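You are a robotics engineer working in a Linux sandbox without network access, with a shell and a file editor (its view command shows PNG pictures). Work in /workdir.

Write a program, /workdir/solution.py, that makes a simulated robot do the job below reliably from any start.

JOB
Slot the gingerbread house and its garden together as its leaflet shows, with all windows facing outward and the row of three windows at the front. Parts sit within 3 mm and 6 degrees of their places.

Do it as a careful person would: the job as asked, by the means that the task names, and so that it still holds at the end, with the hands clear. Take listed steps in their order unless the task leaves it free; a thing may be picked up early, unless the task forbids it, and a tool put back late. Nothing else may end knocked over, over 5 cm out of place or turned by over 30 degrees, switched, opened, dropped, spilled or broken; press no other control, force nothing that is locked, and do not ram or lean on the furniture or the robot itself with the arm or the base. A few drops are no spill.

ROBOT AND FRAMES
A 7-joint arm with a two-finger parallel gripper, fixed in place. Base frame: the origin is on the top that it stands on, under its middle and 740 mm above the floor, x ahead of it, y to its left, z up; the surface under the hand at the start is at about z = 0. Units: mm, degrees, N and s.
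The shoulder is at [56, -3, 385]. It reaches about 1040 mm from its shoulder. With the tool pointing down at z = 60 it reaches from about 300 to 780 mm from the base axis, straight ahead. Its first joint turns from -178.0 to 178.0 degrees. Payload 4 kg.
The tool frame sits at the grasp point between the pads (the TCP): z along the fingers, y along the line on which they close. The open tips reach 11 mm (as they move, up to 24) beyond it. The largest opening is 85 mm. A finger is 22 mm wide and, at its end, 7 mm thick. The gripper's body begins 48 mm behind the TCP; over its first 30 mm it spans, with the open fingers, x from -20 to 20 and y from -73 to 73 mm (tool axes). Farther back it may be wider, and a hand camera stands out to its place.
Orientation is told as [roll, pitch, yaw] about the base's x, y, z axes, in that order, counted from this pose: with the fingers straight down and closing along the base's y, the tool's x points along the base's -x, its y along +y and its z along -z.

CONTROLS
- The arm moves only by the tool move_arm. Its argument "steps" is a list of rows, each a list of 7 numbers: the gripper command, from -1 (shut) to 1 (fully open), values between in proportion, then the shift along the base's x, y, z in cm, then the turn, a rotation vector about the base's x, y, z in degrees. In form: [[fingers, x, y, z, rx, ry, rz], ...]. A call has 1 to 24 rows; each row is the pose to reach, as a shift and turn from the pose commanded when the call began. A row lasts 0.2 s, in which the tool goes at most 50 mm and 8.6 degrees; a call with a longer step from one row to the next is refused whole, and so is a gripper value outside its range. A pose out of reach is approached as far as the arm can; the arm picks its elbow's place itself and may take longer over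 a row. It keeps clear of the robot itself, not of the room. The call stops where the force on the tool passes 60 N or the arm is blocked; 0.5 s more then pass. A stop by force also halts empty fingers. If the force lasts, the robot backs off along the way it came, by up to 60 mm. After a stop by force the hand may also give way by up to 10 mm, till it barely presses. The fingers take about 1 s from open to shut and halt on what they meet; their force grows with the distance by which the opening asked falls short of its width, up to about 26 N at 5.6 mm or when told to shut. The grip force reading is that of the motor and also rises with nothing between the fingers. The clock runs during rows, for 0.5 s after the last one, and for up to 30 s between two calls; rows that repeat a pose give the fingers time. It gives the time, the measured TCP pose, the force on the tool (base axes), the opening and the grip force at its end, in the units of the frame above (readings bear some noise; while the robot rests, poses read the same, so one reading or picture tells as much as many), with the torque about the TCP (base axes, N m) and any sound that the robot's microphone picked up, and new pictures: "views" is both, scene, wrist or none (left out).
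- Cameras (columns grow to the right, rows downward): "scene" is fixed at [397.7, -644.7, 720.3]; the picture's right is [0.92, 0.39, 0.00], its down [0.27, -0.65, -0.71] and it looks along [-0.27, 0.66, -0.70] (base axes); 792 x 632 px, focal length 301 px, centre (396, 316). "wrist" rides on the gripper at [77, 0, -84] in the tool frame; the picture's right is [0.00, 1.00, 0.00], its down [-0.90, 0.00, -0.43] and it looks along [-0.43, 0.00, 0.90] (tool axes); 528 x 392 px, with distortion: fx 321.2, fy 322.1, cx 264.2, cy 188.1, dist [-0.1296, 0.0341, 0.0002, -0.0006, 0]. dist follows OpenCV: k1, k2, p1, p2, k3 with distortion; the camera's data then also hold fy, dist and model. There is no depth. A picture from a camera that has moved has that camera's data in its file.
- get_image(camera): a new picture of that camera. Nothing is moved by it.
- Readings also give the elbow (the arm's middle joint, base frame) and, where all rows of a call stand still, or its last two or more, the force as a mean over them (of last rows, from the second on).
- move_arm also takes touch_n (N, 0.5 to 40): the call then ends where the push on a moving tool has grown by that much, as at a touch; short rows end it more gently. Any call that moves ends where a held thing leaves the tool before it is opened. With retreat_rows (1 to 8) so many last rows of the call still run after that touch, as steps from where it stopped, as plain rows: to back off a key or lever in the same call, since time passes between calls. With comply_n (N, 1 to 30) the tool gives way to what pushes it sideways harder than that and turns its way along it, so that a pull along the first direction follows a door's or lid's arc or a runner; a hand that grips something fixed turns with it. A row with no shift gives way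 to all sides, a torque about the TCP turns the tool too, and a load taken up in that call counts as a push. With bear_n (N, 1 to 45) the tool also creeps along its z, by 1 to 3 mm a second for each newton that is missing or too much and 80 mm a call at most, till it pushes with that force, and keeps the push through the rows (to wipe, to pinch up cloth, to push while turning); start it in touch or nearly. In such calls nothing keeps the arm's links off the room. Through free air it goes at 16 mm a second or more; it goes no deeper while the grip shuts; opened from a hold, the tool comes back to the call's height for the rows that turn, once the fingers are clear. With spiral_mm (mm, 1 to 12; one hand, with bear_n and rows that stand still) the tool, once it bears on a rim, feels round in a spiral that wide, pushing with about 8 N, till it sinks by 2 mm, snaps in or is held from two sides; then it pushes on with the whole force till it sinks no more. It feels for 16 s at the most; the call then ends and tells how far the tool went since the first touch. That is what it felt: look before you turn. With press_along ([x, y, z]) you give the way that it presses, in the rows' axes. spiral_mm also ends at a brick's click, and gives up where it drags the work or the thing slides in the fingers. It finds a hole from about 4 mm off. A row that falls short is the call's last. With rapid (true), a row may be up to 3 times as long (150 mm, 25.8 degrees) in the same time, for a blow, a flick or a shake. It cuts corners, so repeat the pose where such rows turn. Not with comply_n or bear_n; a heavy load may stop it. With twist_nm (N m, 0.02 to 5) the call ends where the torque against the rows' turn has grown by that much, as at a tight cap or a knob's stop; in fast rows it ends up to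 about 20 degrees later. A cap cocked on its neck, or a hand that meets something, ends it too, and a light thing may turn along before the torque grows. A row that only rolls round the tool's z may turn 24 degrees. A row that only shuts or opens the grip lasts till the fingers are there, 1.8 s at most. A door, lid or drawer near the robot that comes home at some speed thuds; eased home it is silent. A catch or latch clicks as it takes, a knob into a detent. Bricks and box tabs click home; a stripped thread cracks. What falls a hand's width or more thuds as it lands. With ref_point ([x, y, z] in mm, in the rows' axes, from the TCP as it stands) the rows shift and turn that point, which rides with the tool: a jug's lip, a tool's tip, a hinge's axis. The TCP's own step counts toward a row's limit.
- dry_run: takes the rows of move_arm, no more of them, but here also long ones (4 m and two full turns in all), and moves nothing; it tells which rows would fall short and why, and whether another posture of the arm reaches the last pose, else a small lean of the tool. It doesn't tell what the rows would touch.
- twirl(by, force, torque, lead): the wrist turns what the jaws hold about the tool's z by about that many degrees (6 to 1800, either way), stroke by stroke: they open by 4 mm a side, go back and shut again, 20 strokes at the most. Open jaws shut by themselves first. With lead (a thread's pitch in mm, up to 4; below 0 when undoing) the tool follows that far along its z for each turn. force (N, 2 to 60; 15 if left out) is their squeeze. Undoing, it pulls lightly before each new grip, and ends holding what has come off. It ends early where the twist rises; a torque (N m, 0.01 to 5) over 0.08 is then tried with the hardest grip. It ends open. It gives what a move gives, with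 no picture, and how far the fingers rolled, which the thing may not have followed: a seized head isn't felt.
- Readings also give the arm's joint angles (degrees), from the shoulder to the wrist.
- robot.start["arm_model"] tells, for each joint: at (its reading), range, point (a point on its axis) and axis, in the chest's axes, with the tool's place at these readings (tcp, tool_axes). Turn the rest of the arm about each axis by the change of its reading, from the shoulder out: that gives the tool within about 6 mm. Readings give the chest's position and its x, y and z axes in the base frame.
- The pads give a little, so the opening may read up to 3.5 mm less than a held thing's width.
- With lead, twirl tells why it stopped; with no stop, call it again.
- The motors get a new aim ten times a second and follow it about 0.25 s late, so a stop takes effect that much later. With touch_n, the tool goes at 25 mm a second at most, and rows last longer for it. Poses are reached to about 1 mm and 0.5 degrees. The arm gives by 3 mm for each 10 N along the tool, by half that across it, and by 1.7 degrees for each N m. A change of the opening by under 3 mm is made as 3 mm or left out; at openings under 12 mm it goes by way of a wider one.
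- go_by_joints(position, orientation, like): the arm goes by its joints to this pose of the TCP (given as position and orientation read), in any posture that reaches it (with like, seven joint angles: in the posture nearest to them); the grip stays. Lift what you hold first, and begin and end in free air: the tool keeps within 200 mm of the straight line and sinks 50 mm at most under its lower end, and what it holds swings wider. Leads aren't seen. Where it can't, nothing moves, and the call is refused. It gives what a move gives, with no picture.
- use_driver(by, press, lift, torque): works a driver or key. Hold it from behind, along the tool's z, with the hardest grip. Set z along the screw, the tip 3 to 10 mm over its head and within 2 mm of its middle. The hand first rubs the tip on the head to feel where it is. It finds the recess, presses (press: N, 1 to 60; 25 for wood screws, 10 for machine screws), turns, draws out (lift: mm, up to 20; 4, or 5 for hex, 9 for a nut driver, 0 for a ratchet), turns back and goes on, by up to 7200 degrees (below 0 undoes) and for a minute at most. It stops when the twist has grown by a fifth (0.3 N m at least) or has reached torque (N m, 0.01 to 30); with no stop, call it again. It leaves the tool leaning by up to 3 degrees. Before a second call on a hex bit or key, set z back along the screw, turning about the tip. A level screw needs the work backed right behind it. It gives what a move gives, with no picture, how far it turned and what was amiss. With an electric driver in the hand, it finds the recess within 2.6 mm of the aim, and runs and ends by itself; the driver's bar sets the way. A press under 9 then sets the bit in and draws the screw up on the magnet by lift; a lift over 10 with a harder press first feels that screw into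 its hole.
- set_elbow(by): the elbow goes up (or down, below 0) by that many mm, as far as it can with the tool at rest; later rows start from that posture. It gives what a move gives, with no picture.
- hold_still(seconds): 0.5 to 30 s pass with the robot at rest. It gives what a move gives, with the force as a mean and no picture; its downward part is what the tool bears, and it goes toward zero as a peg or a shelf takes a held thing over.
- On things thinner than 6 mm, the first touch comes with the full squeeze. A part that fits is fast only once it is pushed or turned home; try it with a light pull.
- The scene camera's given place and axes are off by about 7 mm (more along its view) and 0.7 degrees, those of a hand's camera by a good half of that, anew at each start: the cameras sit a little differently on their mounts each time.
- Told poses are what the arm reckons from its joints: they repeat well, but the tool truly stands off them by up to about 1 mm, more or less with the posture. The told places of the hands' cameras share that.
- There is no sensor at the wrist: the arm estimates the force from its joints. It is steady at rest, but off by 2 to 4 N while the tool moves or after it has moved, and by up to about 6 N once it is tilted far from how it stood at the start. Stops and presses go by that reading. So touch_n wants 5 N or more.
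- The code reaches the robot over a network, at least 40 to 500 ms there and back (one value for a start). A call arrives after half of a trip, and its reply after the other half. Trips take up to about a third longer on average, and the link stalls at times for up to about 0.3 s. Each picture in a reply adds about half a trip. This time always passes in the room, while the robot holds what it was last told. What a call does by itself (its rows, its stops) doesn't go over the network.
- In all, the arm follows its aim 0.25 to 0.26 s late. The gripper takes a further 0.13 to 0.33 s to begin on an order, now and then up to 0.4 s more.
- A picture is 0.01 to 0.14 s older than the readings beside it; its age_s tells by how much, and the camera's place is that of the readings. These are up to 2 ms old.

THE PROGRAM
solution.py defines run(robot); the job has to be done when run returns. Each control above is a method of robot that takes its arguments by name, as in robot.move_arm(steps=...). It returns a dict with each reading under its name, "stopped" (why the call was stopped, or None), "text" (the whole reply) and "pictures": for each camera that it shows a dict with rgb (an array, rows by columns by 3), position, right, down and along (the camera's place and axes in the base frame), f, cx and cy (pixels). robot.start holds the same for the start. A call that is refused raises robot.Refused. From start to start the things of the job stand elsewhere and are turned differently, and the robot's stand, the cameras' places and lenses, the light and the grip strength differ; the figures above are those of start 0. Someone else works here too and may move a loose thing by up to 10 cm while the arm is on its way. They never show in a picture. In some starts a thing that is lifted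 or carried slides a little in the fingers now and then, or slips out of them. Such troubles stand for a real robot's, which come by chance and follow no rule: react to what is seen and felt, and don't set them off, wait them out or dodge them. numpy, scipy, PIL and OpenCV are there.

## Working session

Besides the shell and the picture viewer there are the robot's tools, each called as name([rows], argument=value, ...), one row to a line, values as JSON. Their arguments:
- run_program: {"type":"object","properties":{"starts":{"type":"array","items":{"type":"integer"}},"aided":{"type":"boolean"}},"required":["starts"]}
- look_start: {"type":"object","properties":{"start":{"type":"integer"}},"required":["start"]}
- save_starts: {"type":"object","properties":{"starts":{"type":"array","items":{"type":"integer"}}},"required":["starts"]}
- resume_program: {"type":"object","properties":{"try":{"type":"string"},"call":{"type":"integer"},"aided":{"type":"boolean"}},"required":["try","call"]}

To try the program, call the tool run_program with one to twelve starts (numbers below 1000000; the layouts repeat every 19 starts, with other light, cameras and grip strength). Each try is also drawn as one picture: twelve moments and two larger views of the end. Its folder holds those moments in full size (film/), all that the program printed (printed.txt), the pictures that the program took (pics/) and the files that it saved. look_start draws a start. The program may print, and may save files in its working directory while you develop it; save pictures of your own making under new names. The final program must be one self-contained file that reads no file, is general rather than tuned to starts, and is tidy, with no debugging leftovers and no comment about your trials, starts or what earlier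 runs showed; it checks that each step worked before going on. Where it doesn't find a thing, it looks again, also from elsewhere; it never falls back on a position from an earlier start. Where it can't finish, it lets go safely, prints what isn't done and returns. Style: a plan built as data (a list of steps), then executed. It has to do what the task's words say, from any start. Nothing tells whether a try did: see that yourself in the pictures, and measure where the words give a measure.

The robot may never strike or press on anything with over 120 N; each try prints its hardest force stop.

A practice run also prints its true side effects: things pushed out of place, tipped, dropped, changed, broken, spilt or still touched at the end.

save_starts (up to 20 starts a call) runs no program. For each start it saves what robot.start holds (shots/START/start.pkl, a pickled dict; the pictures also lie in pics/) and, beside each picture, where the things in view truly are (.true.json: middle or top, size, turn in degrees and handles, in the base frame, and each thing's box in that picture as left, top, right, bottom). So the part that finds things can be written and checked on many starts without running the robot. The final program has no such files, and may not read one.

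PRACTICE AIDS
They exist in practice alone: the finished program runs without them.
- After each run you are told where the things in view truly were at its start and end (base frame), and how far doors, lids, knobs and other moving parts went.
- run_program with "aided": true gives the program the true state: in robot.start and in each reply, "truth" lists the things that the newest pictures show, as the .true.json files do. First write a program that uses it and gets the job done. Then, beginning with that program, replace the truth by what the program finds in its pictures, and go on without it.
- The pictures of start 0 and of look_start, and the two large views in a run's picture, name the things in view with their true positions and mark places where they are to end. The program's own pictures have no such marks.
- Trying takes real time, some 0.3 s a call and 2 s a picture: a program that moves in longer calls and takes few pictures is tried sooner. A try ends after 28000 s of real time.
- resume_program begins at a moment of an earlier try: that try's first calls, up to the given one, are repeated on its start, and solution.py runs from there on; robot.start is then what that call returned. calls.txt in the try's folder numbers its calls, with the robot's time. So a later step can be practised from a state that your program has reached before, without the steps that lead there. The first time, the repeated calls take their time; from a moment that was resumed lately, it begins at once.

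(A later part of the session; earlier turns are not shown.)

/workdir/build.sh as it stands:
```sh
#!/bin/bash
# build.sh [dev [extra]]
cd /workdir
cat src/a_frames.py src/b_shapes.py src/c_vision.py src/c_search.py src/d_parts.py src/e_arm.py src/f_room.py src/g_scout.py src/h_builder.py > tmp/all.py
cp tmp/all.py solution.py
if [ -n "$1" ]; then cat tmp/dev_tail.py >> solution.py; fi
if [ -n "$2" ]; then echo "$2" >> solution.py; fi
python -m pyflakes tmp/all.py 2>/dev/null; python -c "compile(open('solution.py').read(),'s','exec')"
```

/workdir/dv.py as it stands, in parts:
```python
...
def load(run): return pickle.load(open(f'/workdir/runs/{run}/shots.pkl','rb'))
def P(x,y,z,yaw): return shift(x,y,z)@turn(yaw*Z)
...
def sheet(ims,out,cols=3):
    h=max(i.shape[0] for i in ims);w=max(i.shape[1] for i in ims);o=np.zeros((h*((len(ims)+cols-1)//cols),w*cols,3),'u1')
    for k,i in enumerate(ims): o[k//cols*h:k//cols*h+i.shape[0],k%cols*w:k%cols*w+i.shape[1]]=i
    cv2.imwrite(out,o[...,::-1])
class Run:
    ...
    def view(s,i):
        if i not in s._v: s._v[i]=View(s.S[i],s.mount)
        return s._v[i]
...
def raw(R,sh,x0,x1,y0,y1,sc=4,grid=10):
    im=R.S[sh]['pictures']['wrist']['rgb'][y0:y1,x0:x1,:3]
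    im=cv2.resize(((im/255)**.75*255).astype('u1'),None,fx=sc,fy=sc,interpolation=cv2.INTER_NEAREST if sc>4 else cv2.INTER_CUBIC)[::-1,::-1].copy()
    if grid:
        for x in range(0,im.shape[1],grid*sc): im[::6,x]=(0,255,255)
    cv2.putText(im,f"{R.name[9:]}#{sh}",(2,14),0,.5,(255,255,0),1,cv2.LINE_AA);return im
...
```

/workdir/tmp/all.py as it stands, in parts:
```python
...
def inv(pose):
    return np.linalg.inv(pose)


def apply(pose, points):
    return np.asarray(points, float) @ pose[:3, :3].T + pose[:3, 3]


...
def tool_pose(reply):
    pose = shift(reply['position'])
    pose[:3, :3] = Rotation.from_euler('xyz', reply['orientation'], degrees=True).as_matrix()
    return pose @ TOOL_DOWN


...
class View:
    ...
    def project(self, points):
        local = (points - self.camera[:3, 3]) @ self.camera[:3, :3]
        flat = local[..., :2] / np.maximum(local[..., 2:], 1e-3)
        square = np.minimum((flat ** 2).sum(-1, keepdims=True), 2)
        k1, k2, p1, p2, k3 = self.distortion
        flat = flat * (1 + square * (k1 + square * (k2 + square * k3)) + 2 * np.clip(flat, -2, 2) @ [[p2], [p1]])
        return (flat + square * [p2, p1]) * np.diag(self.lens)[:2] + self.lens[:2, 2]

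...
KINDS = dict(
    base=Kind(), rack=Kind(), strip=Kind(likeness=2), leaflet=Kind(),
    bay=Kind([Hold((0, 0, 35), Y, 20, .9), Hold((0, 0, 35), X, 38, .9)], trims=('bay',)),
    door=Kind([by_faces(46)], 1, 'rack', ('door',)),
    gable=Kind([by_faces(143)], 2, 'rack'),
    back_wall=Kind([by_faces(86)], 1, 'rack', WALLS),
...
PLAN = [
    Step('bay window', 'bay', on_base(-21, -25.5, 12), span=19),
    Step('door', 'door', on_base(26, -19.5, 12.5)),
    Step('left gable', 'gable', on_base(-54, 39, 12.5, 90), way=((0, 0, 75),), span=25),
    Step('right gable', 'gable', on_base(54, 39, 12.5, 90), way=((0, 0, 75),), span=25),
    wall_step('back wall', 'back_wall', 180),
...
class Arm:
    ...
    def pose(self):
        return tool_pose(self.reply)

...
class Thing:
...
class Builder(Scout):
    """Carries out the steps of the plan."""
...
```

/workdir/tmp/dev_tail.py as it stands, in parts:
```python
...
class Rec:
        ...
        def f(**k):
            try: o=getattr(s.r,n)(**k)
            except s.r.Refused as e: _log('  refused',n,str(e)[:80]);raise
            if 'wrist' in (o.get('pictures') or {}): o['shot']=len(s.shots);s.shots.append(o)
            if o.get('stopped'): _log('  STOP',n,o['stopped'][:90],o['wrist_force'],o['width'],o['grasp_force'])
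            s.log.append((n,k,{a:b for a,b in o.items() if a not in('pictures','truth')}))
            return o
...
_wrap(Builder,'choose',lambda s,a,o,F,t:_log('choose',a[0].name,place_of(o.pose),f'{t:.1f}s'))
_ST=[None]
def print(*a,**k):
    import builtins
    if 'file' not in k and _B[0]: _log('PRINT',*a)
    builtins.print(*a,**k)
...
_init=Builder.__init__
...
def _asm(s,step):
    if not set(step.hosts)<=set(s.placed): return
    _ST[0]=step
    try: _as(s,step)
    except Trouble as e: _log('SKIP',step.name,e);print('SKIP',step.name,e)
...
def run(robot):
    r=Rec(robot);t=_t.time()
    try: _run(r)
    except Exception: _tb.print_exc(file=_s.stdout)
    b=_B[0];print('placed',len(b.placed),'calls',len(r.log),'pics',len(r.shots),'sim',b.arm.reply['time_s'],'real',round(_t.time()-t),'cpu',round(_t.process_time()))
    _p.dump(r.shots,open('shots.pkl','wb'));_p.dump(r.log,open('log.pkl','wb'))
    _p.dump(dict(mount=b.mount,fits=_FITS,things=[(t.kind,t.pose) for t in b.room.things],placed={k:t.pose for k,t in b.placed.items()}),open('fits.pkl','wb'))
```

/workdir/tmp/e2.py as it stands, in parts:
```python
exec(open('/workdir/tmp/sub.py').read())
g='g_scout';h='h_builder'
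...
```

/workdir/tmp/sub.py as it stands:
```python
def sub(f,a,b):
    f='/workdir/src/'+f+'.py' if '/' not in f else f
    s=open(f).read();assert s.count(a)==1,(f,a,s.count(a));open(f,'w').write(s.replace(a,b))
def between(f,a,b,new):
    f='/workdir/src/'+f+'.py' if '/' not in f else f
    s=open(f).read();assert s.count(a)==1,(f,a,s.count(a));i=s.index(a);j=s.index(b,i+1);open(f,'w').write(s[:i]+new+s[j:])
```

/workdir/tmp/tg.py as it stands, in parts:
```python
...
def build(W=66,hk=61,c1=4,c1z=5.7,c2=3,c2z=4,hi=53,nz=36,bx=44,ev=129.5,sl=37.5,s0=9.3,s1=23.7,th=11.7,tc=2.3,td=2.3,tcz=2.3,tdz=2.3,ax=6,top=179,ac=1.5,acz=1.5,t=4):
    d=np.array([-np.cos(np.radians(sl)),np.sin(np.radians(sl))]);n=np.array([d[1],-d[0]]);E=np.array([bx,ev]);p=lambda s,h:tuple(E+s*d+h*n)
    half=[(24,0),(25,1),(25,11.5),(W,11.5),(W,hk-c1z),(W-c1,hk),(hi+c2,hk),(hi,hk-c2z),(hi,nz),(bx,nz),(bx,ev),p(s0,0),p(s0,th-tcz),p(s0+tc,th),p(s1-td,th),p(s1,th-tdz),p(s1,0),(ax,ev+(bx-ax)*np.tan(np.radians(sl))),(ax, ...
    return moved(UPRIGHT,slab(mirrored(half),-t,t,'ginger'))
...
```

```bash
cd /workdir; for s in 12 14 15; do echo == $s; sed -n '/choose lamp/,$p' runs/020_start$s/dev.txt | cut -c1-150; done; echo; sed -n '/choose right rail/,/choose pillar/p' runs/020_start12/dev.txt | cut -c1-170
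```

```text
== 12
[186|67|458] choose lamp post [228.15 707.49 170.83] 0.0s
[189|68|465]   track lamp0.84/31 [ 0.55  2.35 -0.03  0.87 -0.07 -1.62]
[189|68|465]   track bay0.92/49 [-0.27 -0.65 -0.1   0.03 -0.12  0.48]
[189|68|465]   track stack0.68/78 [-0.03  0.33 -0.06 -0.15  0.1  -0.05]
[189|68|465]   track pot0.90/27 [-0.5  -0.22 -0.06  0.08 -0.04  1.61]
[189|68|465]   track pot0.80/26 [ 0.18  0.65 -0.   -0.27 -0.04 -0.96]
[192|69|470]   track lamp0.91/77 [-0.69  0.73 -0.95  1.25  0.48  0.65]
[193|70|473]   track lamp0.87/152 [-0.51  0.98 -0.51  1.67  0.56 -0.59]
[194|70|475]   squeeze 0.7 19.2 15.9 tilt -9 9
[195|71|477]   held lamp0.71/98 [ 0.48 -1.56 -0.43 -0.79 -0.41 -0.  ] F 19.1 h 17.5 Wz -0.3
[199|72|485]   held lamp0.68/97 [ 0.49 -1.57 -0.46 -0.8  -0.44 -0.03] F 19.0 h 44.2 Wz 1.2 best 0.75 [ 1.31 -3.85  0.44 -1.89 -0.78 -0.  ]
[199|72|485]   seat base0.90/343 off [ 1.15 -1.65 44.53 -0.66 -0.62 -0.02]
[200|73|487]   held lamp0.61/97 [-0.12 -0.58 -0.37 -0.11 -0.02 -0.08] F 19.0 h 14.0 Wz -0.1 best 0.71 [ 1.21 -3.46  0.12 -1.77 -0.78 -0.02]
[200|73|487]   seat base0.92/347 off [-0.59  0.83 13.85  0.47  0.46 -0.  ]
[201|74|490]   held lamp0.63/97 [-0.09 -0.91 -0.35 -0.35 -0.01 -0.03] F 18.4 h 15.4 Wz -1.0 best 0.7 [ 1.27 -3.59  0.43 -1.72 -0.77 -0.02]
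[201|74|490]   seat base0.88/323 off [ 0.25 -0.79 15.76  0.27  0.47  0.08]
[202|75|493]   held lamp0.60/98 [ 0.44 -1.62 -0.43 -0.83 -0.38 -0.01] F 19.1 h 13.9 Wz 0.1 best 0.68 [ 1.4  -3.39  0.14 -1.72 -0.88  0.02]
[202|75|493]   seat base0.91/345 off [-0.21 -0.41 13.6  -0.26  0.08  0.06]
[203|76|495]   held lamp0.64/98 [ 0.51 -1.57 -0.42 -0.79 -0.43 -0.01] F 19.3 h 14.4 Wz 1.0 best 0.71 [ 1.1  -3.54  0.13 -1.82 -0.69 -0.04]
[203|76|495]   seat base0.91/336 off [-0.07 -0.2  14.2  -0.15  0.05  0.03]
[203|77|495]   STOP move_arm stopped in row 3: the force on the tool changed by as much as was asked; the commanded pos [2.6, -1.1, 0.6] 15.9 19.0
[204|77|498]   held lamp0.58/98 [ 0.46 -1.29 -0.35 -0.66 -0.42  0.01] F 19.0 h 11.0 Wz 0.6 best 0.63 [ 1.07 -3.26  0.22 -1.67 -0.71  0.05]
[204|77|498]   ENTER False
[205|78|500]   held lamp0.58/98 [ 1.18 -0.93 -0.3  -0.38 -0.92 -0.03] F 18.6 h 15.0 Wz 1.4 best 0.7 [ 1.   -3.67  0.38 -1.87 -0.62 -0.  ]
[205|78|500]   seat base0.92/326 off [ 1.73  0.39 15.42  0.24 -0.4   0.1 ]
[206|79|503]   held lamp0.61/98 [ 0.39 -1.45 -0.3  -0.74 -0.36  0.03] F 18.9 h 14.3 Wz 2.0 best 0.67 [ 1.18 -3.46  0.45 -1.7  -0.73  0.04]
[206|79|503]   seat base0.92/347 off [-1.61 -0.11 13.79 -0.13  0.13  0.09]
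[207|80|506]   held lamp0.60/97 [ 0.74 -0.48 -0.29 -0.1  -0.61 -0.06] F 18.8 h 14.6 Wz 0.3 best 0.66 [ 0.81 -4.16  0.22 -2.24 -0.54 -0.01]
[207|80|506]   seat base0.91/334 off [ 0.55  1.75 14.69  0.43 -0.12  0.07]
[208|81|508]   held lamp0.62/98 [ 0.34 -1.48 -0.3  -0.77 -0.33  0.  ] F 18.8 h 14.0 Wz 1.2 best 0.7 [ 1.15 -3.28  0.32 -1.65 -0.74  0.03]
[208|81|508]   seat base0.91/325 off [-0.18 -0.37 14.25 -0.15  0.12  0.06]
[209|82|511]   held lamp0.57/98 [ 0.23 -1.36 -0.32 -0.7  -0.26 -0.  ] F 19.3 h 13.5 Wz 1.1 best 0.65 [ 1.05 -3.58  0.41 -1.8  -0.65  0.01]
[209|82|511]   seat base0.91/347 off [-0.87  0.34 13.19 -0.09  0.26  0.06]
[210|83|514]   held lamp0.61/98 [ 0.42 -1.45 -0.31 -0.75 -0.38  0.02] F 18.6 h 14.7 Wz 1.2 best 0.66 [ 0.98 -4.1   0.12 -2.24 -0.67  0.  ]
[210|83|514]   seat base0.92/332 off [-0.05  0.59 14.86 -0.13  0.11  0.08]
[211|84|516]   held lamp0.61/98 [ 0.21 -1.31 -0.3  -0.66 -0.25 -0.03] F 19.0 h 10.1 Wz 3.3 best 0.67 [ 1.07 -3.19  0.28 -1.6  -0.7   0.03]
[211|84|516]   ENTER False
[212|85|519]   held lamp0.61/98 [-0.14 -1.97 -0.39 -1.12 -0.03  0.03] F 19.2 h 14.1 Wz -0.2 best 0.67 [ 0.76 -3.64  0.13 -1.95 -0.52 -0.02]
[212|85|519]   seat base0.92/320 off [-0.07 -0.28 14.51 -0.54  0.48  0.18]
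[213|86|521]   held lamp0.56/97 [-0.28 -1.12 -0.31 -0.55  0.07 -0.08] F 19.1 h 11.2 Wz 5.8 best 0.62 [ 0.92 -3.15  0.28 -1.58 -0.6   0.  ]
[213|86|521]   ENTER False
[214|87|524]   held lamp0.61/97 [ 0.13 -1.27 -0.28 -0.63 -0.17 -0.01] F 19.1 h 15.6 Wz 0.7 best 0.68 [ 0.63 -3.93  0.12 -2.14 -0.44 -0.02]
[214|87|524]   seat base0.91/348 off [ 0.18  0.63 15.05 -0.02  0.34  0.08]
[215|88|526]   held lamp0.58/97 [ 0.46  0.03 -0.27  0.26 -0.46 -0.12] F 18.8 h 13.9 Wz 0.1 best 0.63 [ 0.09 -3.38 -0.07 -1.88 -0.13 -0.04]
[215|88|526]   seat base0.92/348 off [ 1.09  1.79 14.01  0.89  0.04 -0.08]
[216|89|529]   held lamp0.60/97 [ 0.26 -1.25 -0.31 -0.63 -0.28 -0.02] F 19.2 h 14.3 Wz 0.6 best 0.72 [ 0.63 -3.04  0.27 -1.52 -0.4   0.01]
[216|89|529]   seat base0.90/334 off [ 0.69 -1.01 14.66 -0.61  0.22  0.11]
[217|90|532]   held lamp0.62/97 [ 0.15 -1.41 -0.29 -0.72 -0.21 -0.02] F 18.9 h 14.5 Wz 1.4 best 0.7 [ 0.68 -3.06  0.33 -1.51 -0.42 -0.  ]
[217|90|532]   seat base0.91/363 off [ 1.07 -0.84 14.43 -0.64  0.25  0.04]
[218|91|534]   held lamp0.59/97 [ 0.11 -1.48 -0.3  -0.77 -0.18 -0.01] F 18.8 h 13.7 Wz 0.8 best 0.66 [ 0.68 -3.15  0.33 -1.56 -0.42 -0.03]
[218|91|534]   seat base0.91/336 off [ 0.71 -0.12 13.37 -0.64  0.35  0.05]
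[218|92|534]   STOP move_arm stopped in row 3: the force on the tool changed by as much as was asked; the commanded pos [2.7, -0.4, 1.8] 15.9 19.2
[219|92|537]   held lamp0.56/95 [-0.15 -1.46 -0.19 -0.78 -0.03  0.06] F 19.2 h 11.3 Wz 1.8 best 0.63 [ 0.37 -2.96  0.58 -1.42 -0.18  0.02]
[219|92|537]   ENTER False
[220|93|539]   held lamp0.56/97 [-0.58 -1.15 -0.15 -0.58  0.29 -0.02] F 19.0 h 13.0 Wz 0.0 best 0.66 [ 0.53 -2.83  0.44 -1.39 -0.32  0.01]
[220|93|539]   seat base0.91/325 off [-0.58 -0.39 12.7  -1.08  0.79  0.03]
[221|94|542]   held lamp0.62/96 [-0.35 -2.02 -0.26 -1.15  0.08  0.03] F 18.8 h 14.3 Wz 0.8 best 0.65 [ 0.37 -2.74  0.5  -1.3  -0.2  -0.  ]
[221|94|542]   seat base0.93/339 off [-0.35 -0.33 14.55 -0.31 -0.37  0.17]
[222|95|545]   held lamp0.60/98 [ 0.04 -1.19 -0.16 -0.6  -0.12  0.03] F 18.6 h 15.0 Wz 0.5 best 0.66 [ 0.74 -4.04  0.66 -2.06 -0.41 -0.02]
[222|95|545]   seat base0.91/341 off [-0.7   0.48 15.02  0.32 -0.59  0.09]
[223|96|547]   held lamp0.57/98 [ 0.21 -1.21 -0.21 -0.63 -0.24  0.01] F 18.9 h 14.0 Wz 0.1 best 0.65 [ 0.76 -3.19  0.61 -1.54 -0.42 -0.  ]
[223|96|547]   seat base0.91/315 off [-0.86 -0.28 14.05  0.35 -0.71  0.05]
[224|97|550]   held lamp0.64/98 [ 0.24 -1.84 -0.14 -1.   -0.25  0.02] F 19.0 h 14.2 Wz 0.1 best 0.66 [ 0.85 -3.83  0.88 -1.84 -0.43 -0.09]
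[224|97|550]   seat base0.92/325 off [-0.94 -0.15 14.17 -0.1  -0.16  0.1 ]
[225|98|552]   held lamp0.59/93 [ 0.24 -1.5  -0.17 -0.78 -0.3  -0.01] F 18.9 h 8.3 Wz 3.6 best 0.64 [ 0.18 -2.52  0.34 -1.22 -0.14 -0.03]
[226|99|555]   held lamp0.62/89 [-0.33 -1.12 -0.14 -0.53  0.07 -0.  ] F 18.9 h 2.3 Wz 6.3 best 0.63 [ 0.22 -2.52  0.39 -1.18 -0.19  0.  ]
[226|99|555]   ENTER True
[232|100|567]   seat base0.80/461 off 
[232|100|567] PLACED lamp post lamp0.76/54 [ 0.06  0.08  2.07  0.11 -0.16 -0.12]
[232|100|567] PRINT placed 4 calls 232 pics 101 sim 567.3 real 519 cpu 59
== 14
[151|54|375] choose lamp post [ 276.84  722.9  -170.76] 0.0s
[154|55|385]   track lamp0.91/54 [ 0.34  0.24  0.01  0.2  -0.05  2.39]
[154|55|385]   track bay0.76/94 [-0.07 -0.15 -0.01 -0.1   0.   -0.52]
[154|55|385]   track pot0.91/38 [-0.24 -0.04 -0.05 -0.17  0.12 -1.37]
[154|55|385]   track pot0.81/39 [ 0.29  0.05 -0.06  0.24 -0.07  1.68]
[158|56|398]   track lamp0.91/79 [-0.85  1.41  0.34  0.88  0.04 -1.07]
[159|57|401]   track lamp0.81/159 [ 0.33 -1.03  0.56  0.35  0.03 -0.28]
[160|57|404]   squeeze 0.7 27.7 16.0 tilt -9 9
[161|58|406]   held lamp0.82/105 [-0.19 -0.71 -0.38 -0.34 -0.09  0.  ] F 27.3 h 17.6 Wz 1.1
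[165|59|415]   held lamp0.71/105 [-0.29 -0.62 -0.37 -0.27 -0.01 -0.03] F 27.5 h 45.0 Wz 2.6
[165|59|415]   seat base0.94/391 off [-0.27 -1.27 44.8  -0.26 -0.16  0.15]
[166|60|417]   held lamp0.64/105 [-0.35 -0.64 -0.44 -0.31  0.01 -0.  ] F 27.2 h 13.0 Wz 1.4 best 0.62 [-0.57 -0.52 -0.75 -0.39  0.16  0.02]
[166|60|417]   seat base0.94/393 off [-0.5  -0.07 13.35 -0.01  0.04 -0.12]
[167|61|419]   held lamp0.59/101 [-0.48 -0.22 -0.46 -0.05  0.11 -0.02] F 27.1 h 8.7 Wz 3.6 best 0.59 [-0.74 -0.13 -0.87 -0.2   0.27 -0.02]
[168|62|422]   held lamp0.64/97 [-0.23 -0.12 -0.44  0.02 -0.07 -0.03] F 27.1 h 3.1 Wz 7.0 best 0.65 [-0.37  0.13 -0.76  0.03  0.02 -0.01]
[168|62|422]   ENTER False
[169|63|425]   held lamp0.63/105 [-0.39 -0.71 -0.41 -0.32  0.03 -0.01] F 27.3 h 14.4 Wz 3.2 best 0.62 [-0.4  -0.74 -0.48 -0.38  0.04 -0.01]
[169|63|425]   seat base0.95/390 off [ 0.33 -0.17 14.19  0.02  0.02 -0.19]
[170|64|427]   held lamp0.62/105 [-0.28 -0.7  -0.39 -0.3  -0.04 -0.01] F 27.3 h 14.3 Wz 1.5 best 0.62 [-0.3  -0.73 -0.43 -0.35 -0.03 -0.01]
[170|64|427]   seat base0.92/390 off [-0.11  0.06 14.37  0.12 -0.06 -0.21]
[171|65|430]   held lamp0.61/105 [-0.3  -0.64 -0.41 -0.27 -0.03 -0.01] F 27.6 h 14.0 Wz 1.5 best 0.62 [-0.34 -0.61 -0.53 -0.31 -0.01 -0.01]
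[171|65|430]   seat base0.90/408 off [-0.33  1.27 13.77  0.07 -0.01 -0.16]
[172|66|433]   held lamp0.61/105 [-0.3  -0.71 -0.39 -0.3  -0.03  0.  ] F 27.1 h 14.2 Wz 1.1 best 0.61 [-0.3  -0.75 -0.44 -0.35 -0.02  0.  ]
[172|66|433]   seat base0.94/389 off [-0.2   0.54 14.12  0.01 -0.03 -0.18]
[173|67|435]   held lamp0.54/98 [-0.27 -0.15 -0.43  0.03 -0.04 -0.  ] F 27.1 h 8.4 Wz 3.9 best 0.56 [-0.06 -0.14 -0.68 -0.07 -0.21  0.02]
[174|68|437]   held lamp0.60/95 [-0.28 -0.14 -0.42  0.04 -0.03 -0.04] F 27.4 h 2.0 Wz 6.4 best 0.61 [-0.38  0.07 -0.71  0.04  0.03 -0.03]
[174|68|437]   ENTER True
[179|69|448]   seat base0.84/459 off 
[179|69|448] PLACED lamp post lamp0.60/55 [ 0.01  0.12  1.73  0.16  0.15 -0.1 ]
[179|69|448] PRINT placed 4 calls 179 pics 70 sim 448.4 real 417 cpu 46
== 15
[158|58|347] choose lamp post [610.4  217.25 -49.52] 0.0s
[162|59|353]   track lamp0.92/45 [0.   0.81 0.01 0.52 0.03 4.12]
[162|59|353]   track bay0.82/60 [ 0.27 -1.54 -0.06 -0.09 -0.11 -1.08]
[162|59|353]   track stack0.82/74 [ 1.39 -0.2  -0.02  0.05 -0.13 -0.07]
[162|59|353]   track pot0.88/26 [-0.97  0.41 -0.   -0.27 -0.04 -5.93]
[162|59|353]   track pot0.67/15 [-2.03  0.33  0.02 -0.   -0.   -2.27]
[165|60|358]   track lamp0.84/84 [-0.01  0.48  0.19 -0.25 -0.34  0.47]
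[166|61|360]   track lamp0.76/168 [-0.49  0.29 -0.04 -0.12 -0.15 -0.58]
[167|61|362]   squeeze 0.7 22.7 13.6 tilt 0 9
[168|62|364]   held lamp0.67/99 [-0.18 -0.26 -0.26  0.07 -0.28  0.05] F 23.3 h 16.9 Wz -1.3 best 0.73 [-0.19 -0.2  -0.34  0.06 -0.3   0.06]
[171|63|369]   held lamp0.73/99 [-0.25 -0.15 -0.19  0.17 -0.2   0.03] F 22.8 h 44.7 Wz 0.1
[171|63|369]   seat base0.80/343 off [-1.41 -0.38 44.67  0.44 -0.09 -0.15]
[172|64|371]   held lamp0.71/97 [-0.22 -0.21 -0.16  0.15 -0.21  0.03] F 22.7 h 14.6 Wz -0.4
[172|64|371]   seat base0.79/332 off [ 0.34 -0.92 14.49 -0.03 -0.02 -0.16]
[173|65|373]   held lamp0.72/97 [-0.21 -0.22 -0.16  0.15 -0.23  0.02] F 22.4 h 14.8 Wz -0.3
[173|65|373]   seat base0.80/340 off [-0.11  0.32 14.59 -0.12 -0.04 -0.15]
[174|66|375]   held lamp0.70/97 [-0.21 -0.24 -0.17  0.13 -0.24  0.02] F 22.5 h 13.6 Wz 0.3
[174|66|375]   seat base0.86/336 off [-0.3   0.54 13.68 -0.14 -0.04 -0.12]
[175|67|377]   held lamp0.61/98 [-0.06 -1.18 -0.34 -0.51 -0.39  0.09] F 22.7 h 14.1 Wz -1.0 best 0.71 [ 0.57 -1.67  0.18 -0.51 -0.61 -0.03]
[175|67|377]   seat base0.83/339 off [ 0.91 -1.83 14.07 -0.81 -0.16 -0.09]
[176|68|379]   held lamp0.72/97 [-0.22 -0.24 -0.17  0.12 -0.23  0.02] F 22.7 h 14.7 Wz 0.6
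[176|68|379]   seat base0.81/336 off [-0.49  0.58 14.58  0.39 -0.07 -0.16]
[177|69|381]   held lamp0.71/99 [-0.21 -0.23 -0.17  0.13 -0.24  0.01] F 22.6 h 14.4 Wz -1.5
[177|69|381]   seat base0.82/328 off [-0.1   0.99 14.6   0.33 -0.08 -0.14]
[178|70|383]   held lamp0.68/99 [-0.21 -0.33 -0.16  0.07 -0.23  0.03] F 23.4 h 14.4 Wz -0.9 best 0.7 [-0.18 -0.39 -0.12  0.07 -0.23  0.03]
[178|70|383]   seat base0.78/335 off [-0.04 -0.31 14.21  0.33 -0.06 -0.14]
[179|71|385]   held lamp0.64/92 [-0.3   0.03 -0.16  0.29 -0.18  0.01] F 22.7 h 7.8 Wz -0.2 best 0.66 [-0.48  0.45 -0.33  0.44 -0.12 -0.01]
[180|72|387]   held lamp0.59/93 [-0.04  0.14 -0.2   0.35 -0.39  0.01] F 22.8 h 0.5 Wz 1.1 best 0.59 [-0.37  0.59 -0.43  0.48 -0.25  0.  ]
[180|72|387]   ENTER True
[185|73|396]   seat base0.76/456 off 
[185|73|396] PLACED lamp post lamp0.71/46 [ 0.   -0.03  0.73  0.72  0.38 -0.53]
[185|73|396] PRINT placed 4 calls 185 pics 74 sim 395.8 real 407 cpu 48

[102|32|255] choose right railing [523.79 -51.19 -94.54] 0.1s
[105|33|260]   track raili0.86/71 [-0.34  0.9   0.13  0.27  0.13  0.59]
[108|34|268]   track raili0.91/116 [-0.56 -0.48  0.27 -0.06  0.1   0.44]
[109|35|271]   track raili0.93/103 [-1.24  0.25 -0.58  0.44  0.06  0.27]
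[110|36|273]   track raili0.79/106 [ 0.63 -0.27  0.04  0.04  0.13 -0.25]
[117|36|287]   squeeze 0.8 3.0 8.0 tilt 10 8
[118|37|289]   held raili0.89/49 [-0.12 -0.4   0.08 -0.42  0.18 -0.13] F 3.7 h 19.6 Wz 0.2
[121|38|295]   held raili0.88/49 [-0.16 -0.27  0.05 -0.13  0.2  -0.19] F 4.1 h 59.9 Wz -0.7
[121|38|295]   seat base0.88/464 off [  0.45 -12.11  59.79  -0.02   0.47  -0.15]
[122|39|298]   held raili0.77/45 [-0.09 -0.28  0.07 -0.23  0.2  -0.15] F 3.9 h 26.0 Wz -0.2
[122|39|298]   seat base0.90/479 off [-0.34 -1.66 25.86 -0.1  -0.15 -0.13]
[123|40|299]   held raili0.87/45 [ 0.37 -0.3  -0.14 -0.17 -0.24 -0.01] F 3.2 h 14.1 Wz -0.3
[123|40|299]   seat base0.92/450 off [ 0.58  0.75 13.82 -0.02 -0.51  0.52]
[124|41|302]   held raili0.83/46 [ 0.56 -0.1  -0.13 -0.45 -0.35  0.04] F 3.6 h 14.5 Wz 0.2
[124|41|302]   seat base0.92/457 off [ 0.35 -0.33 14.43 -0.28 -0.62  0.55]
[125|42|304]   held raili0.76/46 [-0.17 -0.07 -0.   -0.38  0.17  0.08] F 3.5 h 14.7 Wz -0.1
[125|42|304]   seat base0.93/459 off [-0.79 -0.51 14.68 -0.21 -0.14  0.59]
[126|43|306]   held raili0.75/43 [ 0.26  0.07 -0.03 -0.18 -0.16  0.01] F 3.9 h 13.7 Wz 0.0
[126|43|306]   seat base0.92/453 off [ 0.33  0.39 14.03 -0.05 -0.48  0.51]
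[127|44|308]   held raili0.80/46 [ 0.33  0.06 -0.01 -0.18 -0.15  0.04] F 3.8 h 14.1 Wz 1.8
[127|44|308]   seat base0.92/452 off [ 0.06  0.21 13.87 -0.02 -0.44  0.54]
[128|45|310]   held raili0.87/49 [-0.37 -0.    0.09 -0.16  0.4   0.05] F 3.1 h 7.6 Wz 1.6
[129|46|312]   held raili0.84/50 [-0.24  0.22  0.27  0.54  0.48 -0.56] F 3.5 h 0.5 Wz 1.5
[129|46|312]   ENTER True
[134|47|324]   seat base0.75/496 off 
[134|47|324]  ! check it doesn't sit in its place [('base', 0.75), ('railing', 0.86)]
[134|47|324] PRINT right railing: it doesn't sit in its place
[134|47|324] choose right railing [490.24 327.66  88.2 ] 0.0s
[137|48|329]   track raili0.85/73 [ 0.28 -0.98  0.34  0.34 -0.62 -0.33]
[137|48|329]   track bay0.87/66 [ 0.62  0.01 -0.13  0.07  0.19  0.53]
[137|48|329]   track stack0.83/78 [-0.01 -0.24 -0.04  0.17 -0.14  0.03]
[140|49|337]   track raili0.90/90 [-0.69  0.48  1.12  1.39  0.16 -0.12]
[141|50|340]   track raili0.70/108 [-0.59 -0.33  0.57 -0.26  0.9   0.14]
[148|50|355]   squeeze 0.8 3.4 8.0 tilt 10 8
[149|51|357]   held raili0.74/44 [ 0.2  -0.03 -0.29  0.45 -0.06 -0.07] F 3.8 h 24.5 Wz -0.3
[152|52|361]   held raili0.84/49 [ 0.16 -0.03 -0.34  0.52 -0.08 -0.15] F 3.6 h 59.5 Wz 0.5
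[152|52|361]   seat base0.87/471 off [  0.33 -11.57  58.87   0.56  -0.04   0.09]
[153|53|363]   held raili0.80/45 [ 0.19 -0.06 -0.3   0.41 -0.07 -0.09] F 3.8 h 25.8 Wz 0.3
[153|53|363]   seat base0.90/487 off [-0.25 -2.3  25.5  -0.   -0.11  0.14]
[154|54|365]   held raili0.89/43 [ 0.48  0.09 -0.2  -0.05 -0.17  0.03] F 3.7 h 14.4 Wz -0.6
[154|54|365]   seat base0.93/454 off [ 0.48 -0.14 14.67 -0.62  0.04 -0.19]
[155|55|366]   held raili0.89/49 [ 0.14 -0.14 -0.16  0.1   0.03 -0.12] F 3.1 h 7.7 Wz 0.2
[156|56|368]   held raili0.83/49 [-0.02 -0.12 -0.24 -0.49  0.07 -0.03] F 3.1 h 0.2 Wz 1.7
[156|56|368]   ENTER True
[161|57|380]   seat base0.79/504 off 
[161|57|380] PLACED right railing raili0.82/84 [ 0.26 -1.    0.21 -2.91  0.06 -0.18]
[161|57|380] choose pillar box [479.45 709.77  50.34] 0.1s
```

```bash
cd /workdir; cat > tmp/lamp.py <<'EOF'
exec(open('/workdir/dv.py').read())
for name in sys.argv[1:]:
    R=Run(name);B=None;print(name)
    for i,s in enumerate(R.S):
        for t in s.get('truth',[]):
            if 'base' in t['name'] and B is None: B=t;print(t)
    sh=[f['shots'][0] for f in R.fits if f['kind']=='lamp' and f['by'] in('see_held','check')]
    first=True
    for i in sorted(set(sh)):
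        t=[t for t in R.S[i].get('truth',[]) if 'lamp' in t['name']]
        if not t: continue
        t=t[0]
        if first: print(t);first=False
        T=P(*B['centre'][:2],0,B['turn_deg'] if 'turn_deg' in B else B['yaw'])
        print(i,apply(inv(T),t['centre'])-(100,-51,62),{k:v for k,v in t.items() if k in('tilt','tilt_deg')},R.S[i]['wrist_force'],R.S[i]['moment'])
EOF
python tmp/lamp.py 020_start14 2>&1 | cut -c1-400; grep -A14 "choose pillar" runs/020_start14/dev.txt | grep "held\|PLACED" | cut -c1-150
```

```text
020_start14
{'name': 'gingerbread base', 'centre': [331.0, 289.0, 12.0], 'size': [254.0, 254.0, 24.0], 'yaw': 86.0, 'tilt': 0, 'foot_top_z': [0.0, 24.0]}
[139|49|348]   held pilla0.98/116 [ 0.13 -0.22  0.3   0.03 -0.14 -0.1 ] F 5.3 h 14.1 Wz 0.3
[143|50|357]   held pilla0.95/115 [ 0.28 -0.09  0.47  0.19 -0.29  0.01] F 4.8 h 44.7 Wz 1.0
[144|51|359]   held pilla0.96/116 [ 0.22 -0.2   0.38  0.09 -0.25 -0.02] F 5.0 h 15.0 Wz 1.0
[145|52|361]   held pilla0.95/103 [ 0.78 -0.15  0.4   0.1  -0.94 -0.08] F 4.8 h 6.7 Wz 1.4
[146|53|363]   held pilla0.93/95 [ 0.53 -0.05  0.37  0.3  -0.67 -0.16] F 5.3 h 1.6 Wz 4.3
```

```bash
cd /workdir; grep -h "PLACED pillar\|PLACED lamp" runs/019*/dev.txt runs/020*/dev.txt | cut -c1-120; for s in 12 14 15; do grep -B3 -h "ENTER" runs/020_start$s/dev.txt | grep "held pilla" | cut -c1-120; done; python - <<'EOF'
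exec(open('/workdir/dv.py').read())
R=Run('020_start14')
ims=[R.S[i]['pictures']['wrist']['rgb'][::-1,::-1,:3] for i in (57,62,68,69)]
sheet([np.ascontiguousarray(i) for i in ims],'/workdir/tmp/v.png',2)
print([t['name'] for t in R.S[62]['truth']])
EOF
```

```text
[1093|458|2173] PLACED pillar box pilla0.96/55 [-0.11 -1.35  0.95 -0.7   0.01 -0.48]
[1093|404|2342] PLACED pillar box pilla0.97/49 [ 0.1  -1.31  1.33 -1.   -0.42 -0.56]
[1102|522|2484] PLACED pillar box pilla0.97/50 [ 0.47 -1.64  1.03 -0.94  0.05 -0.88]
[186|67|458] PLACED pillar box pilla0.98/57 [ 0.62 -0.57  0.41 -0.21 -0.47 -0.63]
[232|100|567] PLACED lamp post lamp0.76/54 [ 0.06  0.08  2.07  0.11 -0.16 -0.12]
[151|54|375] PLACED pillar box pilla0.97/57 [ 0.53 -0.64  0.25 -0.28 -0.43 -0.52]
[179|69|448] PLACED lamp post lamp0.60/55 [ 0.01  0.12  1.73  0.16  0.15 -0.1 ]
[158|58|347] PLACED pillar box pilla0.96/57 [ 0.59 -0.62  0.35 -0.04 -0.62 -0.38]
[185|73|396] PLACED lamp post lamp0.71/46 [ 0.   -0.03  0.73  0.72  0.38 -0.53]
[180|65|444]   held pilla0.70/116 [ 0.91 -0.08 -0.26  0.18 -0.44  0.02] F 4.2 h 7.7 Wz 0.2 best 0.79 [ 2.76 -0.13  0.44 
[181|66|446]   held pilla0.72/109 [ 0.87 -0.06 -0.33  0.2  -0.55  0.07] F 4.0 h 0.6 Wz 0.9
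[145|52|361]   held pilla0.95/103 [ 0.78 -0.15  0.4   0.1  -0.94 -0.08] F 4.8 h 6.7 Wz 1.4
[146|53|363]   held pilla0.93/95 [ 0.53 -0.05  0.37  0.3  -0.67 -0.16] F 5.3 h 1.6 Wz 4.3
[152|56|335]   held pilla0.97/108 [ 0.92  0.29  0.12  1.   -1.16 -0.14] F 4.9 h 7.2 Wz -1.0
[153|57|336]   held pilla0.93/100 [ 0.61  0.4   0.22  1.15 -0.85  0.09] F 4.6 h 1.3 Wz 2.1
['gingerbread base', 'gingerbread gable', 'gingerbread gable', 'gingerbread front wall', 'gingerbread back wall', 'gingerbread roof', 'chimney stack', 'wafer chimney pot', 'biscuit railing', 'gingerbread roof', 'chimney stack', 'wafer chimney pot', 'biscuit railing', 'iced biscuit door', 'gingerbread bay window', 'tree trunk biscuit']
```

View /workdir/tmp/v.png

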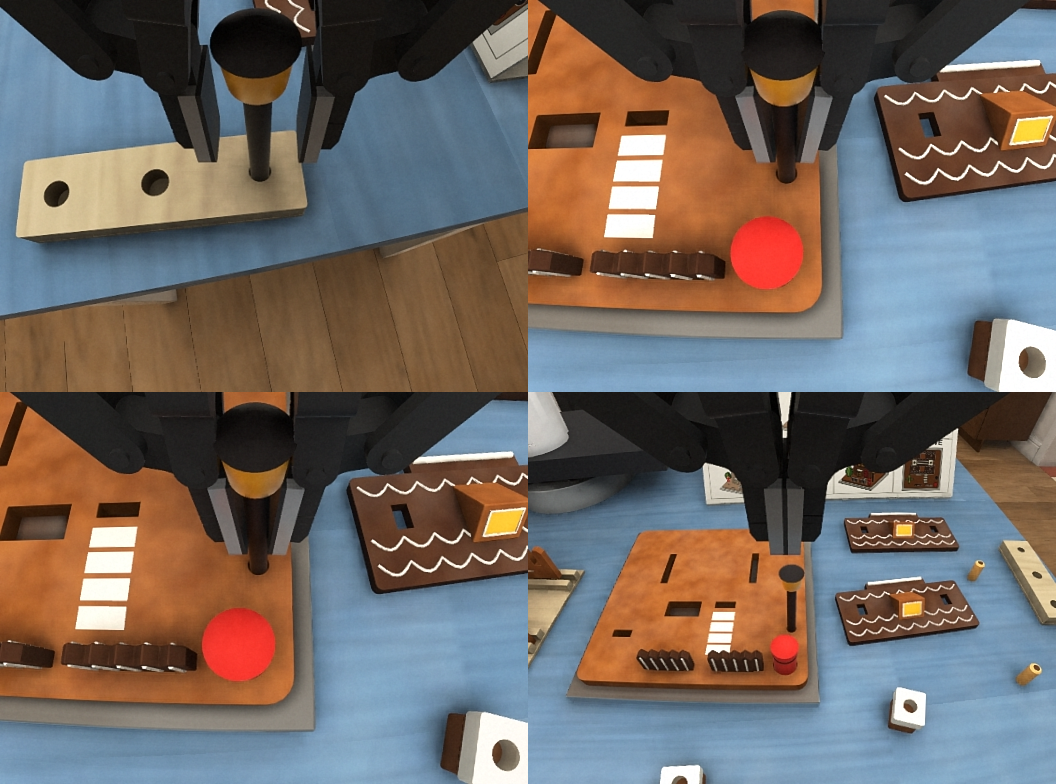

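```bash
cd /workdir; ls runs/020_start14 runs/020_start14/film; python -c "
import cv2;im=cv2.imread('runs/020_start14/film.png');print(im.shape)"; grep -h "held lamp" runs/019*/dev.txt | awk '{for(i=1;i<=NF;i++) if($i=="h") printf "%s/%s ", $(i+1),$(i+3)}' | cut -c1-1500
```

```text
runs/020_start14:
calls.txt
dev.txt
film
film.png
fits.pkl
log.pkl
pics
printed.txt
shots.pkl
solution.py

runs/020_start14/film:
00_0s.png
01_27s.png
02_43s.png
03_65s.png
04_87s.png
05_113s.png
06_139s.png
07_203s.png
08_253s.png
09_314s.png
10_368s.png
11_449s.png
(1000, 1280, 3)
16.8/0.6 45.7/0.2 14.9/0.5 14.0/1.6 14.3/-0.1 8.4/1.7 17.3/-1.4 44.1/-2.0 14.9/-1.3 13.9/-2.0 15.3/-1.4 7.9/0.3 6.5/-0.5 17.3/-0.9 14.5/0.3 8.1/0.2 6.1/-1.0 14.9/-0.3 14.6/-1.0 14.2/-1.4 8.1/-0.3 18.4/-0.9 44.7/-1.3 14.8/-1.5 14.6/-2.1 7.8/0.2 7.1/0.2 16.9/-1.0 14.6/-1.3 14.1/0.0 9.4/1.1 14.1/-0.2 14.6/-0.6 14.2/-2.2 8.5/1.4 16.4/0.6 44.9/0.8 14.2/0.7 8.5/2.5 4.6/1.9 14.7/1.6 14.5/0.3 13.9/0.3 14.2/0.7 8.9/3.2 19.7/-0.8 44.7/0.3 14.3/0.8 14.2/1.3 8.9/3.4 5.5/3.7 15.1/0.3 14.4/0.4 8.2/2.1 4.9/2.0 15.0/1.1 14.1/0.6 14.6/0.9 14.6/-0.1 14.5/1.0 7.6/1.9 6.5/2.8 17.4/1.2 13.9/-0.2 9.0/2.4 13.5/1.3 14.5/0.8 14.0/0.2 9.2/2.6 14.1/1.2 14.1/0.1 8.9/1.7 16.9/-2.2 43.8/-0.4 14.4/-0.1 14.3/-0.5 9.6/0.2 14.9/-0.9 14.2/-0.9 8.7/-1.3 17.1/-1.7 44.5/-0.4 13.8/0.5 15.5/-1.5 13.9/-0.1 8.5/0.9 19.4/-1.6 44.1/-2.0 14.8/-0.8 13.9/-0.4 14.6/-1.1 14.4/0.7 8.5/0.5 17.3/-1.3 44.9/-0.2 14.4/-0.1 14.6/0.1 14.2/0.3 8.2/2.7 5.1/1.6 15.8/0.1 14.1/1.3 14.0/0.4 14.0/-0.3 8.2/-0.7 6.2/1.1 16.3/0.8 13.9/-0.3 8.8/0.6 5.3/1.1 14.8/-1.3 14.0/1.0 14.3/0.7 14.2/0.9 19.1/-0.3 45.4/-1.9 13.8/-1.3 8.6/0.1 4.8/0.8 15.7/-0.5 14.2/-0.4 13.6/-0.1 8.3/-0.5 7.3/2.4 17.6/-1.1 14.4/-0.2 8.2/2.3 4.9/0.8 15.4/-0.1 13.7/0.0 14.7/-0.6 14.7/-0.2 13.5/-2.6 14.1/-0.8 8.6/0.9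 4.7/0.7 14.8/0.6 14.7/-0.1 13.7/-1.4 14.3/-1.6 8.2/-1.2 19.4/-2.4 44.7/-1.1 14.9/-1.6 13.8/-0.1 8.6/-1.3 
```

View /workdir/runs/020_start14/film.png

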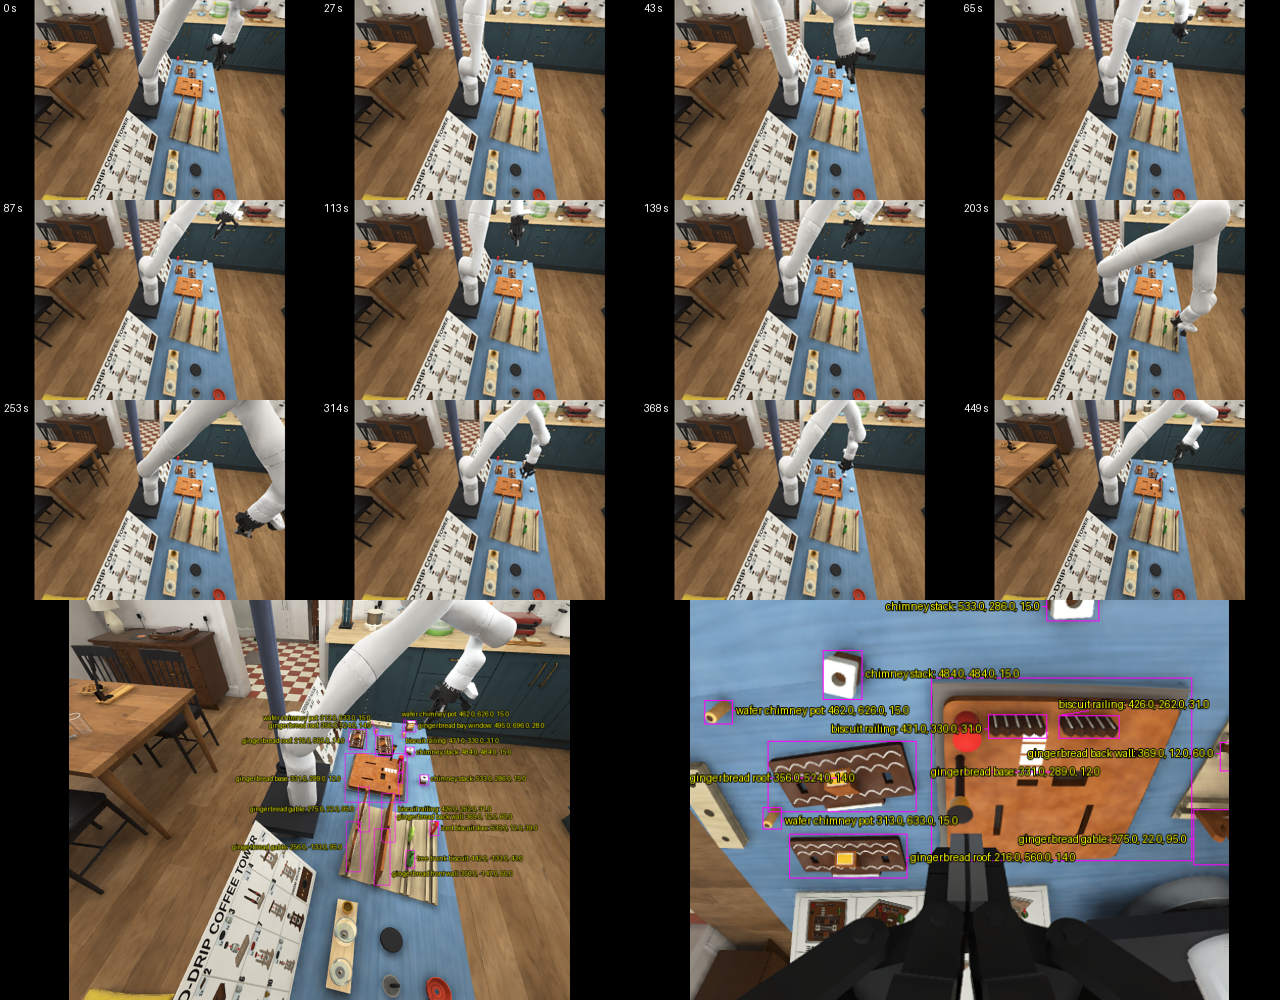

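```bash
cd /workdir; grep -n "lamp" tmp/src_ctx7a/d_parts.py; for r in runs/019* runs/018*; do sed -n '/choose lamp/,$p' $r/dev.txt | grep squeeze | awk '{printf "%s/%s/%s  ",$3,$4,$5}'; echo; done; python - <<'EOF'
exec(open('/workdir/dv.py').read())
ims=[]
for n,shots in (('020_start14',(55,69)),('020_start12',(68,100)),('020_start15',(59,73))):
    R=Run(n)
    for i in shots:
        f=[f for f in R.fits if f['kind']=='lamp' and f['shots']==[i]][-1]
        p=R.view(i).project(apply(f['pose'],(0,0,70))).round().astype(int)
        ims.append(raw(R,i,max(p[0]-25,0),p[0]+25,max(p[1]-45,0),p[1]+45,sc=4,grid=0))
sheet(ims,'/workdir/tmp/v.png',6)
EOF
```

```text
43:    lamp=Kind([Hold((0, 0, 79), X, 20.5, 1.4)], 16, 'strip'),
100:    Step('lamp post', 'lamp', on_base(100, -51, 12), span=0),
2.3/1.5/19.2  
1.6/1.5/19.2  3.8/1.8/17.1  1.6/1.4/19.2  
1.4/1.4/19.5  1.8/1.7/19.2  2.3/1.7/19.2  

1.6/1.9/19.1  1.7/2.1/19.1  1.5/1.7/19.1  
1.4/1.3/19.6  1.6/1.5/19.2  1.6/1.8/19.2  
1.7/1.4/19.2  2.3/1.4/19.2  2.7/1.5/18.5  
1.6/1.3/19.2  1.7/1.6/19.2  1.4/1.3/19.6  3.8/2.0/17.2  
2.6000000000000014/1.2/19.6  

2.6000000000000014/1.2/19.5  
squeeze/the/fingers  squeeze/the/fingers  squeeze/the/fingers  
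```

View /workdir/tmp/v.png

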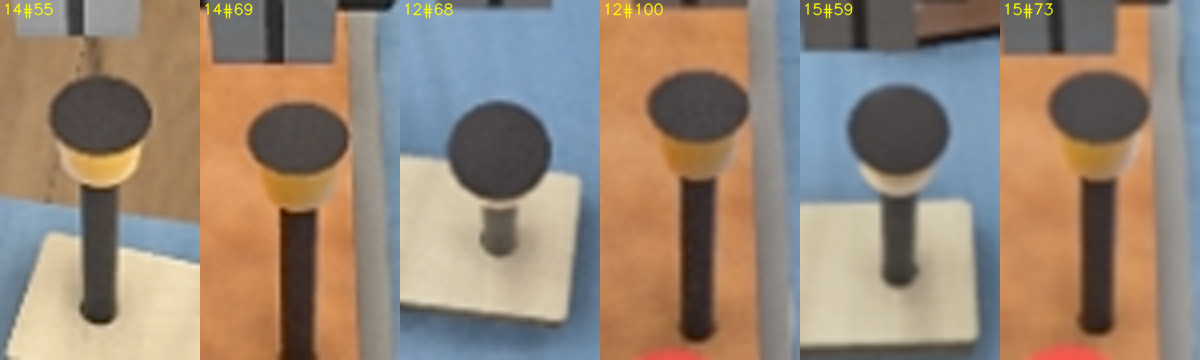

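```bash
cd /workdir
python - <<'EOF'
exec(open('/workdir/tmp/sub.py').read())
f='/workdir/tmp/dev_tail.py'
sub(f,"    _ST[0]=step\n","    _ST[0]=step;T=s.room.things;ix=lambda t:None if t is None else T.index(t)\n    _SNAP[step.name]=dict(call=len(s.arm.robot.log),mount=s.mount.copy(),things=[(t.kind,t.pose.copy(),ix(t.holder)) for t in T],placed={k:ix(t) for k,t in s.placed.items()},origins={ix(k):(o.pose.copy(),ix(o.holder)) for k,o in s.origins.items()},aim=s.arm.aim.copy(),opening=s.arm.opening)\n")
sub(f,"_ST=[None]\n","_ST=[None];_SNAP={}\n")
sub(f,"dict(mount=b.mount,fits=_FITS,","dict(mount=b.mount,snap=_SNAP,fits=_FITS,")
open(f,'a').write('''
def _resume(blob,names=None):
    import base64
    d=_p.loads(base64.b64decode(blob));A=np.array
    def init(s,r):
        now=r.start;r.start=d['start'];_init(s,r);_B[0]=s;r.start=s.arm.reply=now
    def survey(s):
        s.mount=A(d['mount']);T=s.room.things=[Thing(k,A(p)) for k,p,h in d['things']];g=lambda i:None if i is None else T[i]
        for t,(k,p,h) in zip(T,d['things']): t.holder=g(h)
        s.base=T[0];s.room.floor=0;s.placed={k:T[i] for k,i in d['placed'].items()};s.origins={T[i]:Thing(T[i].kind,A(p),g(h)) for i,(p,h) in d['origins'].items()}
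        s.arm.aim=A(d['aim']);s.arm.opening=d['opening'];PLAN[:]=[st for st in PLAN if st.name not in s.placed and (names is None or st.name in names)]
    Builder.__init__=init;Builder.survey=survey
''')
EOF
cat > tmp/res.py <<'EOF'
# res.py run step [names...] -> extra line for build.sh; prints the call number on stderr
import sys,pickle,base64,numpy as np
run,step=sys.argv[1:3];d=pickle.load(open(f'/workdir/runs/{run}/fits.pkl','rb'))['snap'][step]
st=pickle.load(open(f"/workdir/shots/{int(run.split('start')[1])%19}/start.pkl",'rb'))
st={k:v for k,v in st.items() if k not in('text','truth')};st['pictures']={'wrist':{k:v for k,v in st['pictures']['wrist'].items() if k!='rgb'}};d['start']=st
def L(o):
    if isinstance(o,np.ndarray): return o.tolist()
    if isinstance(o,np.generic): return o.item()
    if isinstance(o,dict): return {k:L(v) for k,v in o.items()}
    if isinstance(o,(list,tuple)): return [L(v) for v in o]
    return o
print('call',d['call'],file=sys.stderr);print(f"_resume({base64.b64encode(pickle.dumps(L(d)))!r},{sys.argv[3:] or None})")
EOF
python - <<'EOF'
exec(open('/workdir/dv.py').read())
for n,call in (('020_start14',151),('020_start12',186),('020_start15',158)):
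    p=f'/workdir/runs/{n}/fits.pkl';d=pickle.load(open(p,'rb'));T=[list(t) for t in d['things']];K=[t[0] for t in T]
    T[K.index('lamp')][1]=[f for f in d['fits'] if f['kind']=='lamp' and f['by']=='settle'][-3]['pose']
    placed={k:[i for i,t in enumerate(T) if np.allclose(t[1],v)][0] for k,v in d['placed'].items() if k!='lamp post'}
    things=[(k,q,0 if i in placed.values() else K.index(KINDS[k].holder) if KINDS[k].holder else None) for i,(k,q) in enumerate(T)]
    log=pickle.load(open(f'/workdir/runs/{n}/log.pkl','rb'))
    d['snap']={'lamp post':dict(call=call,mount=d['mount'],things=things,placed=placed,origins={},aim=tool_pose(log[call-1][2]),opening=0)}
    pickle.dump(d,open(p,'wb'));print(n,T[K.index('lamp')][1][:3,3],log[call-1][2]['time_s'])
EOF
sed -n '148,154p' runs/020_start14/calls.txt | cut -c1-100; grep -c . runs/020_start14/calls.txt; grep refused runs/020_start14/dev.txt | wc -l
```

```text
020_start14 [276.55 722.61   5.01] 375.4
020_start12 [227.23 705.26   4.97] 457.6
020_start15 [611.02 217.77   5.01] 346.8
148 366.8 s move_arm
149 368.5 s move_arm
150 374.1 s go_by_joints
151 375.4 s move_arm
152 376.9 s move_arm
153 383.5 s go_by_joints
154 384.8 s move_arm
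179
2
```

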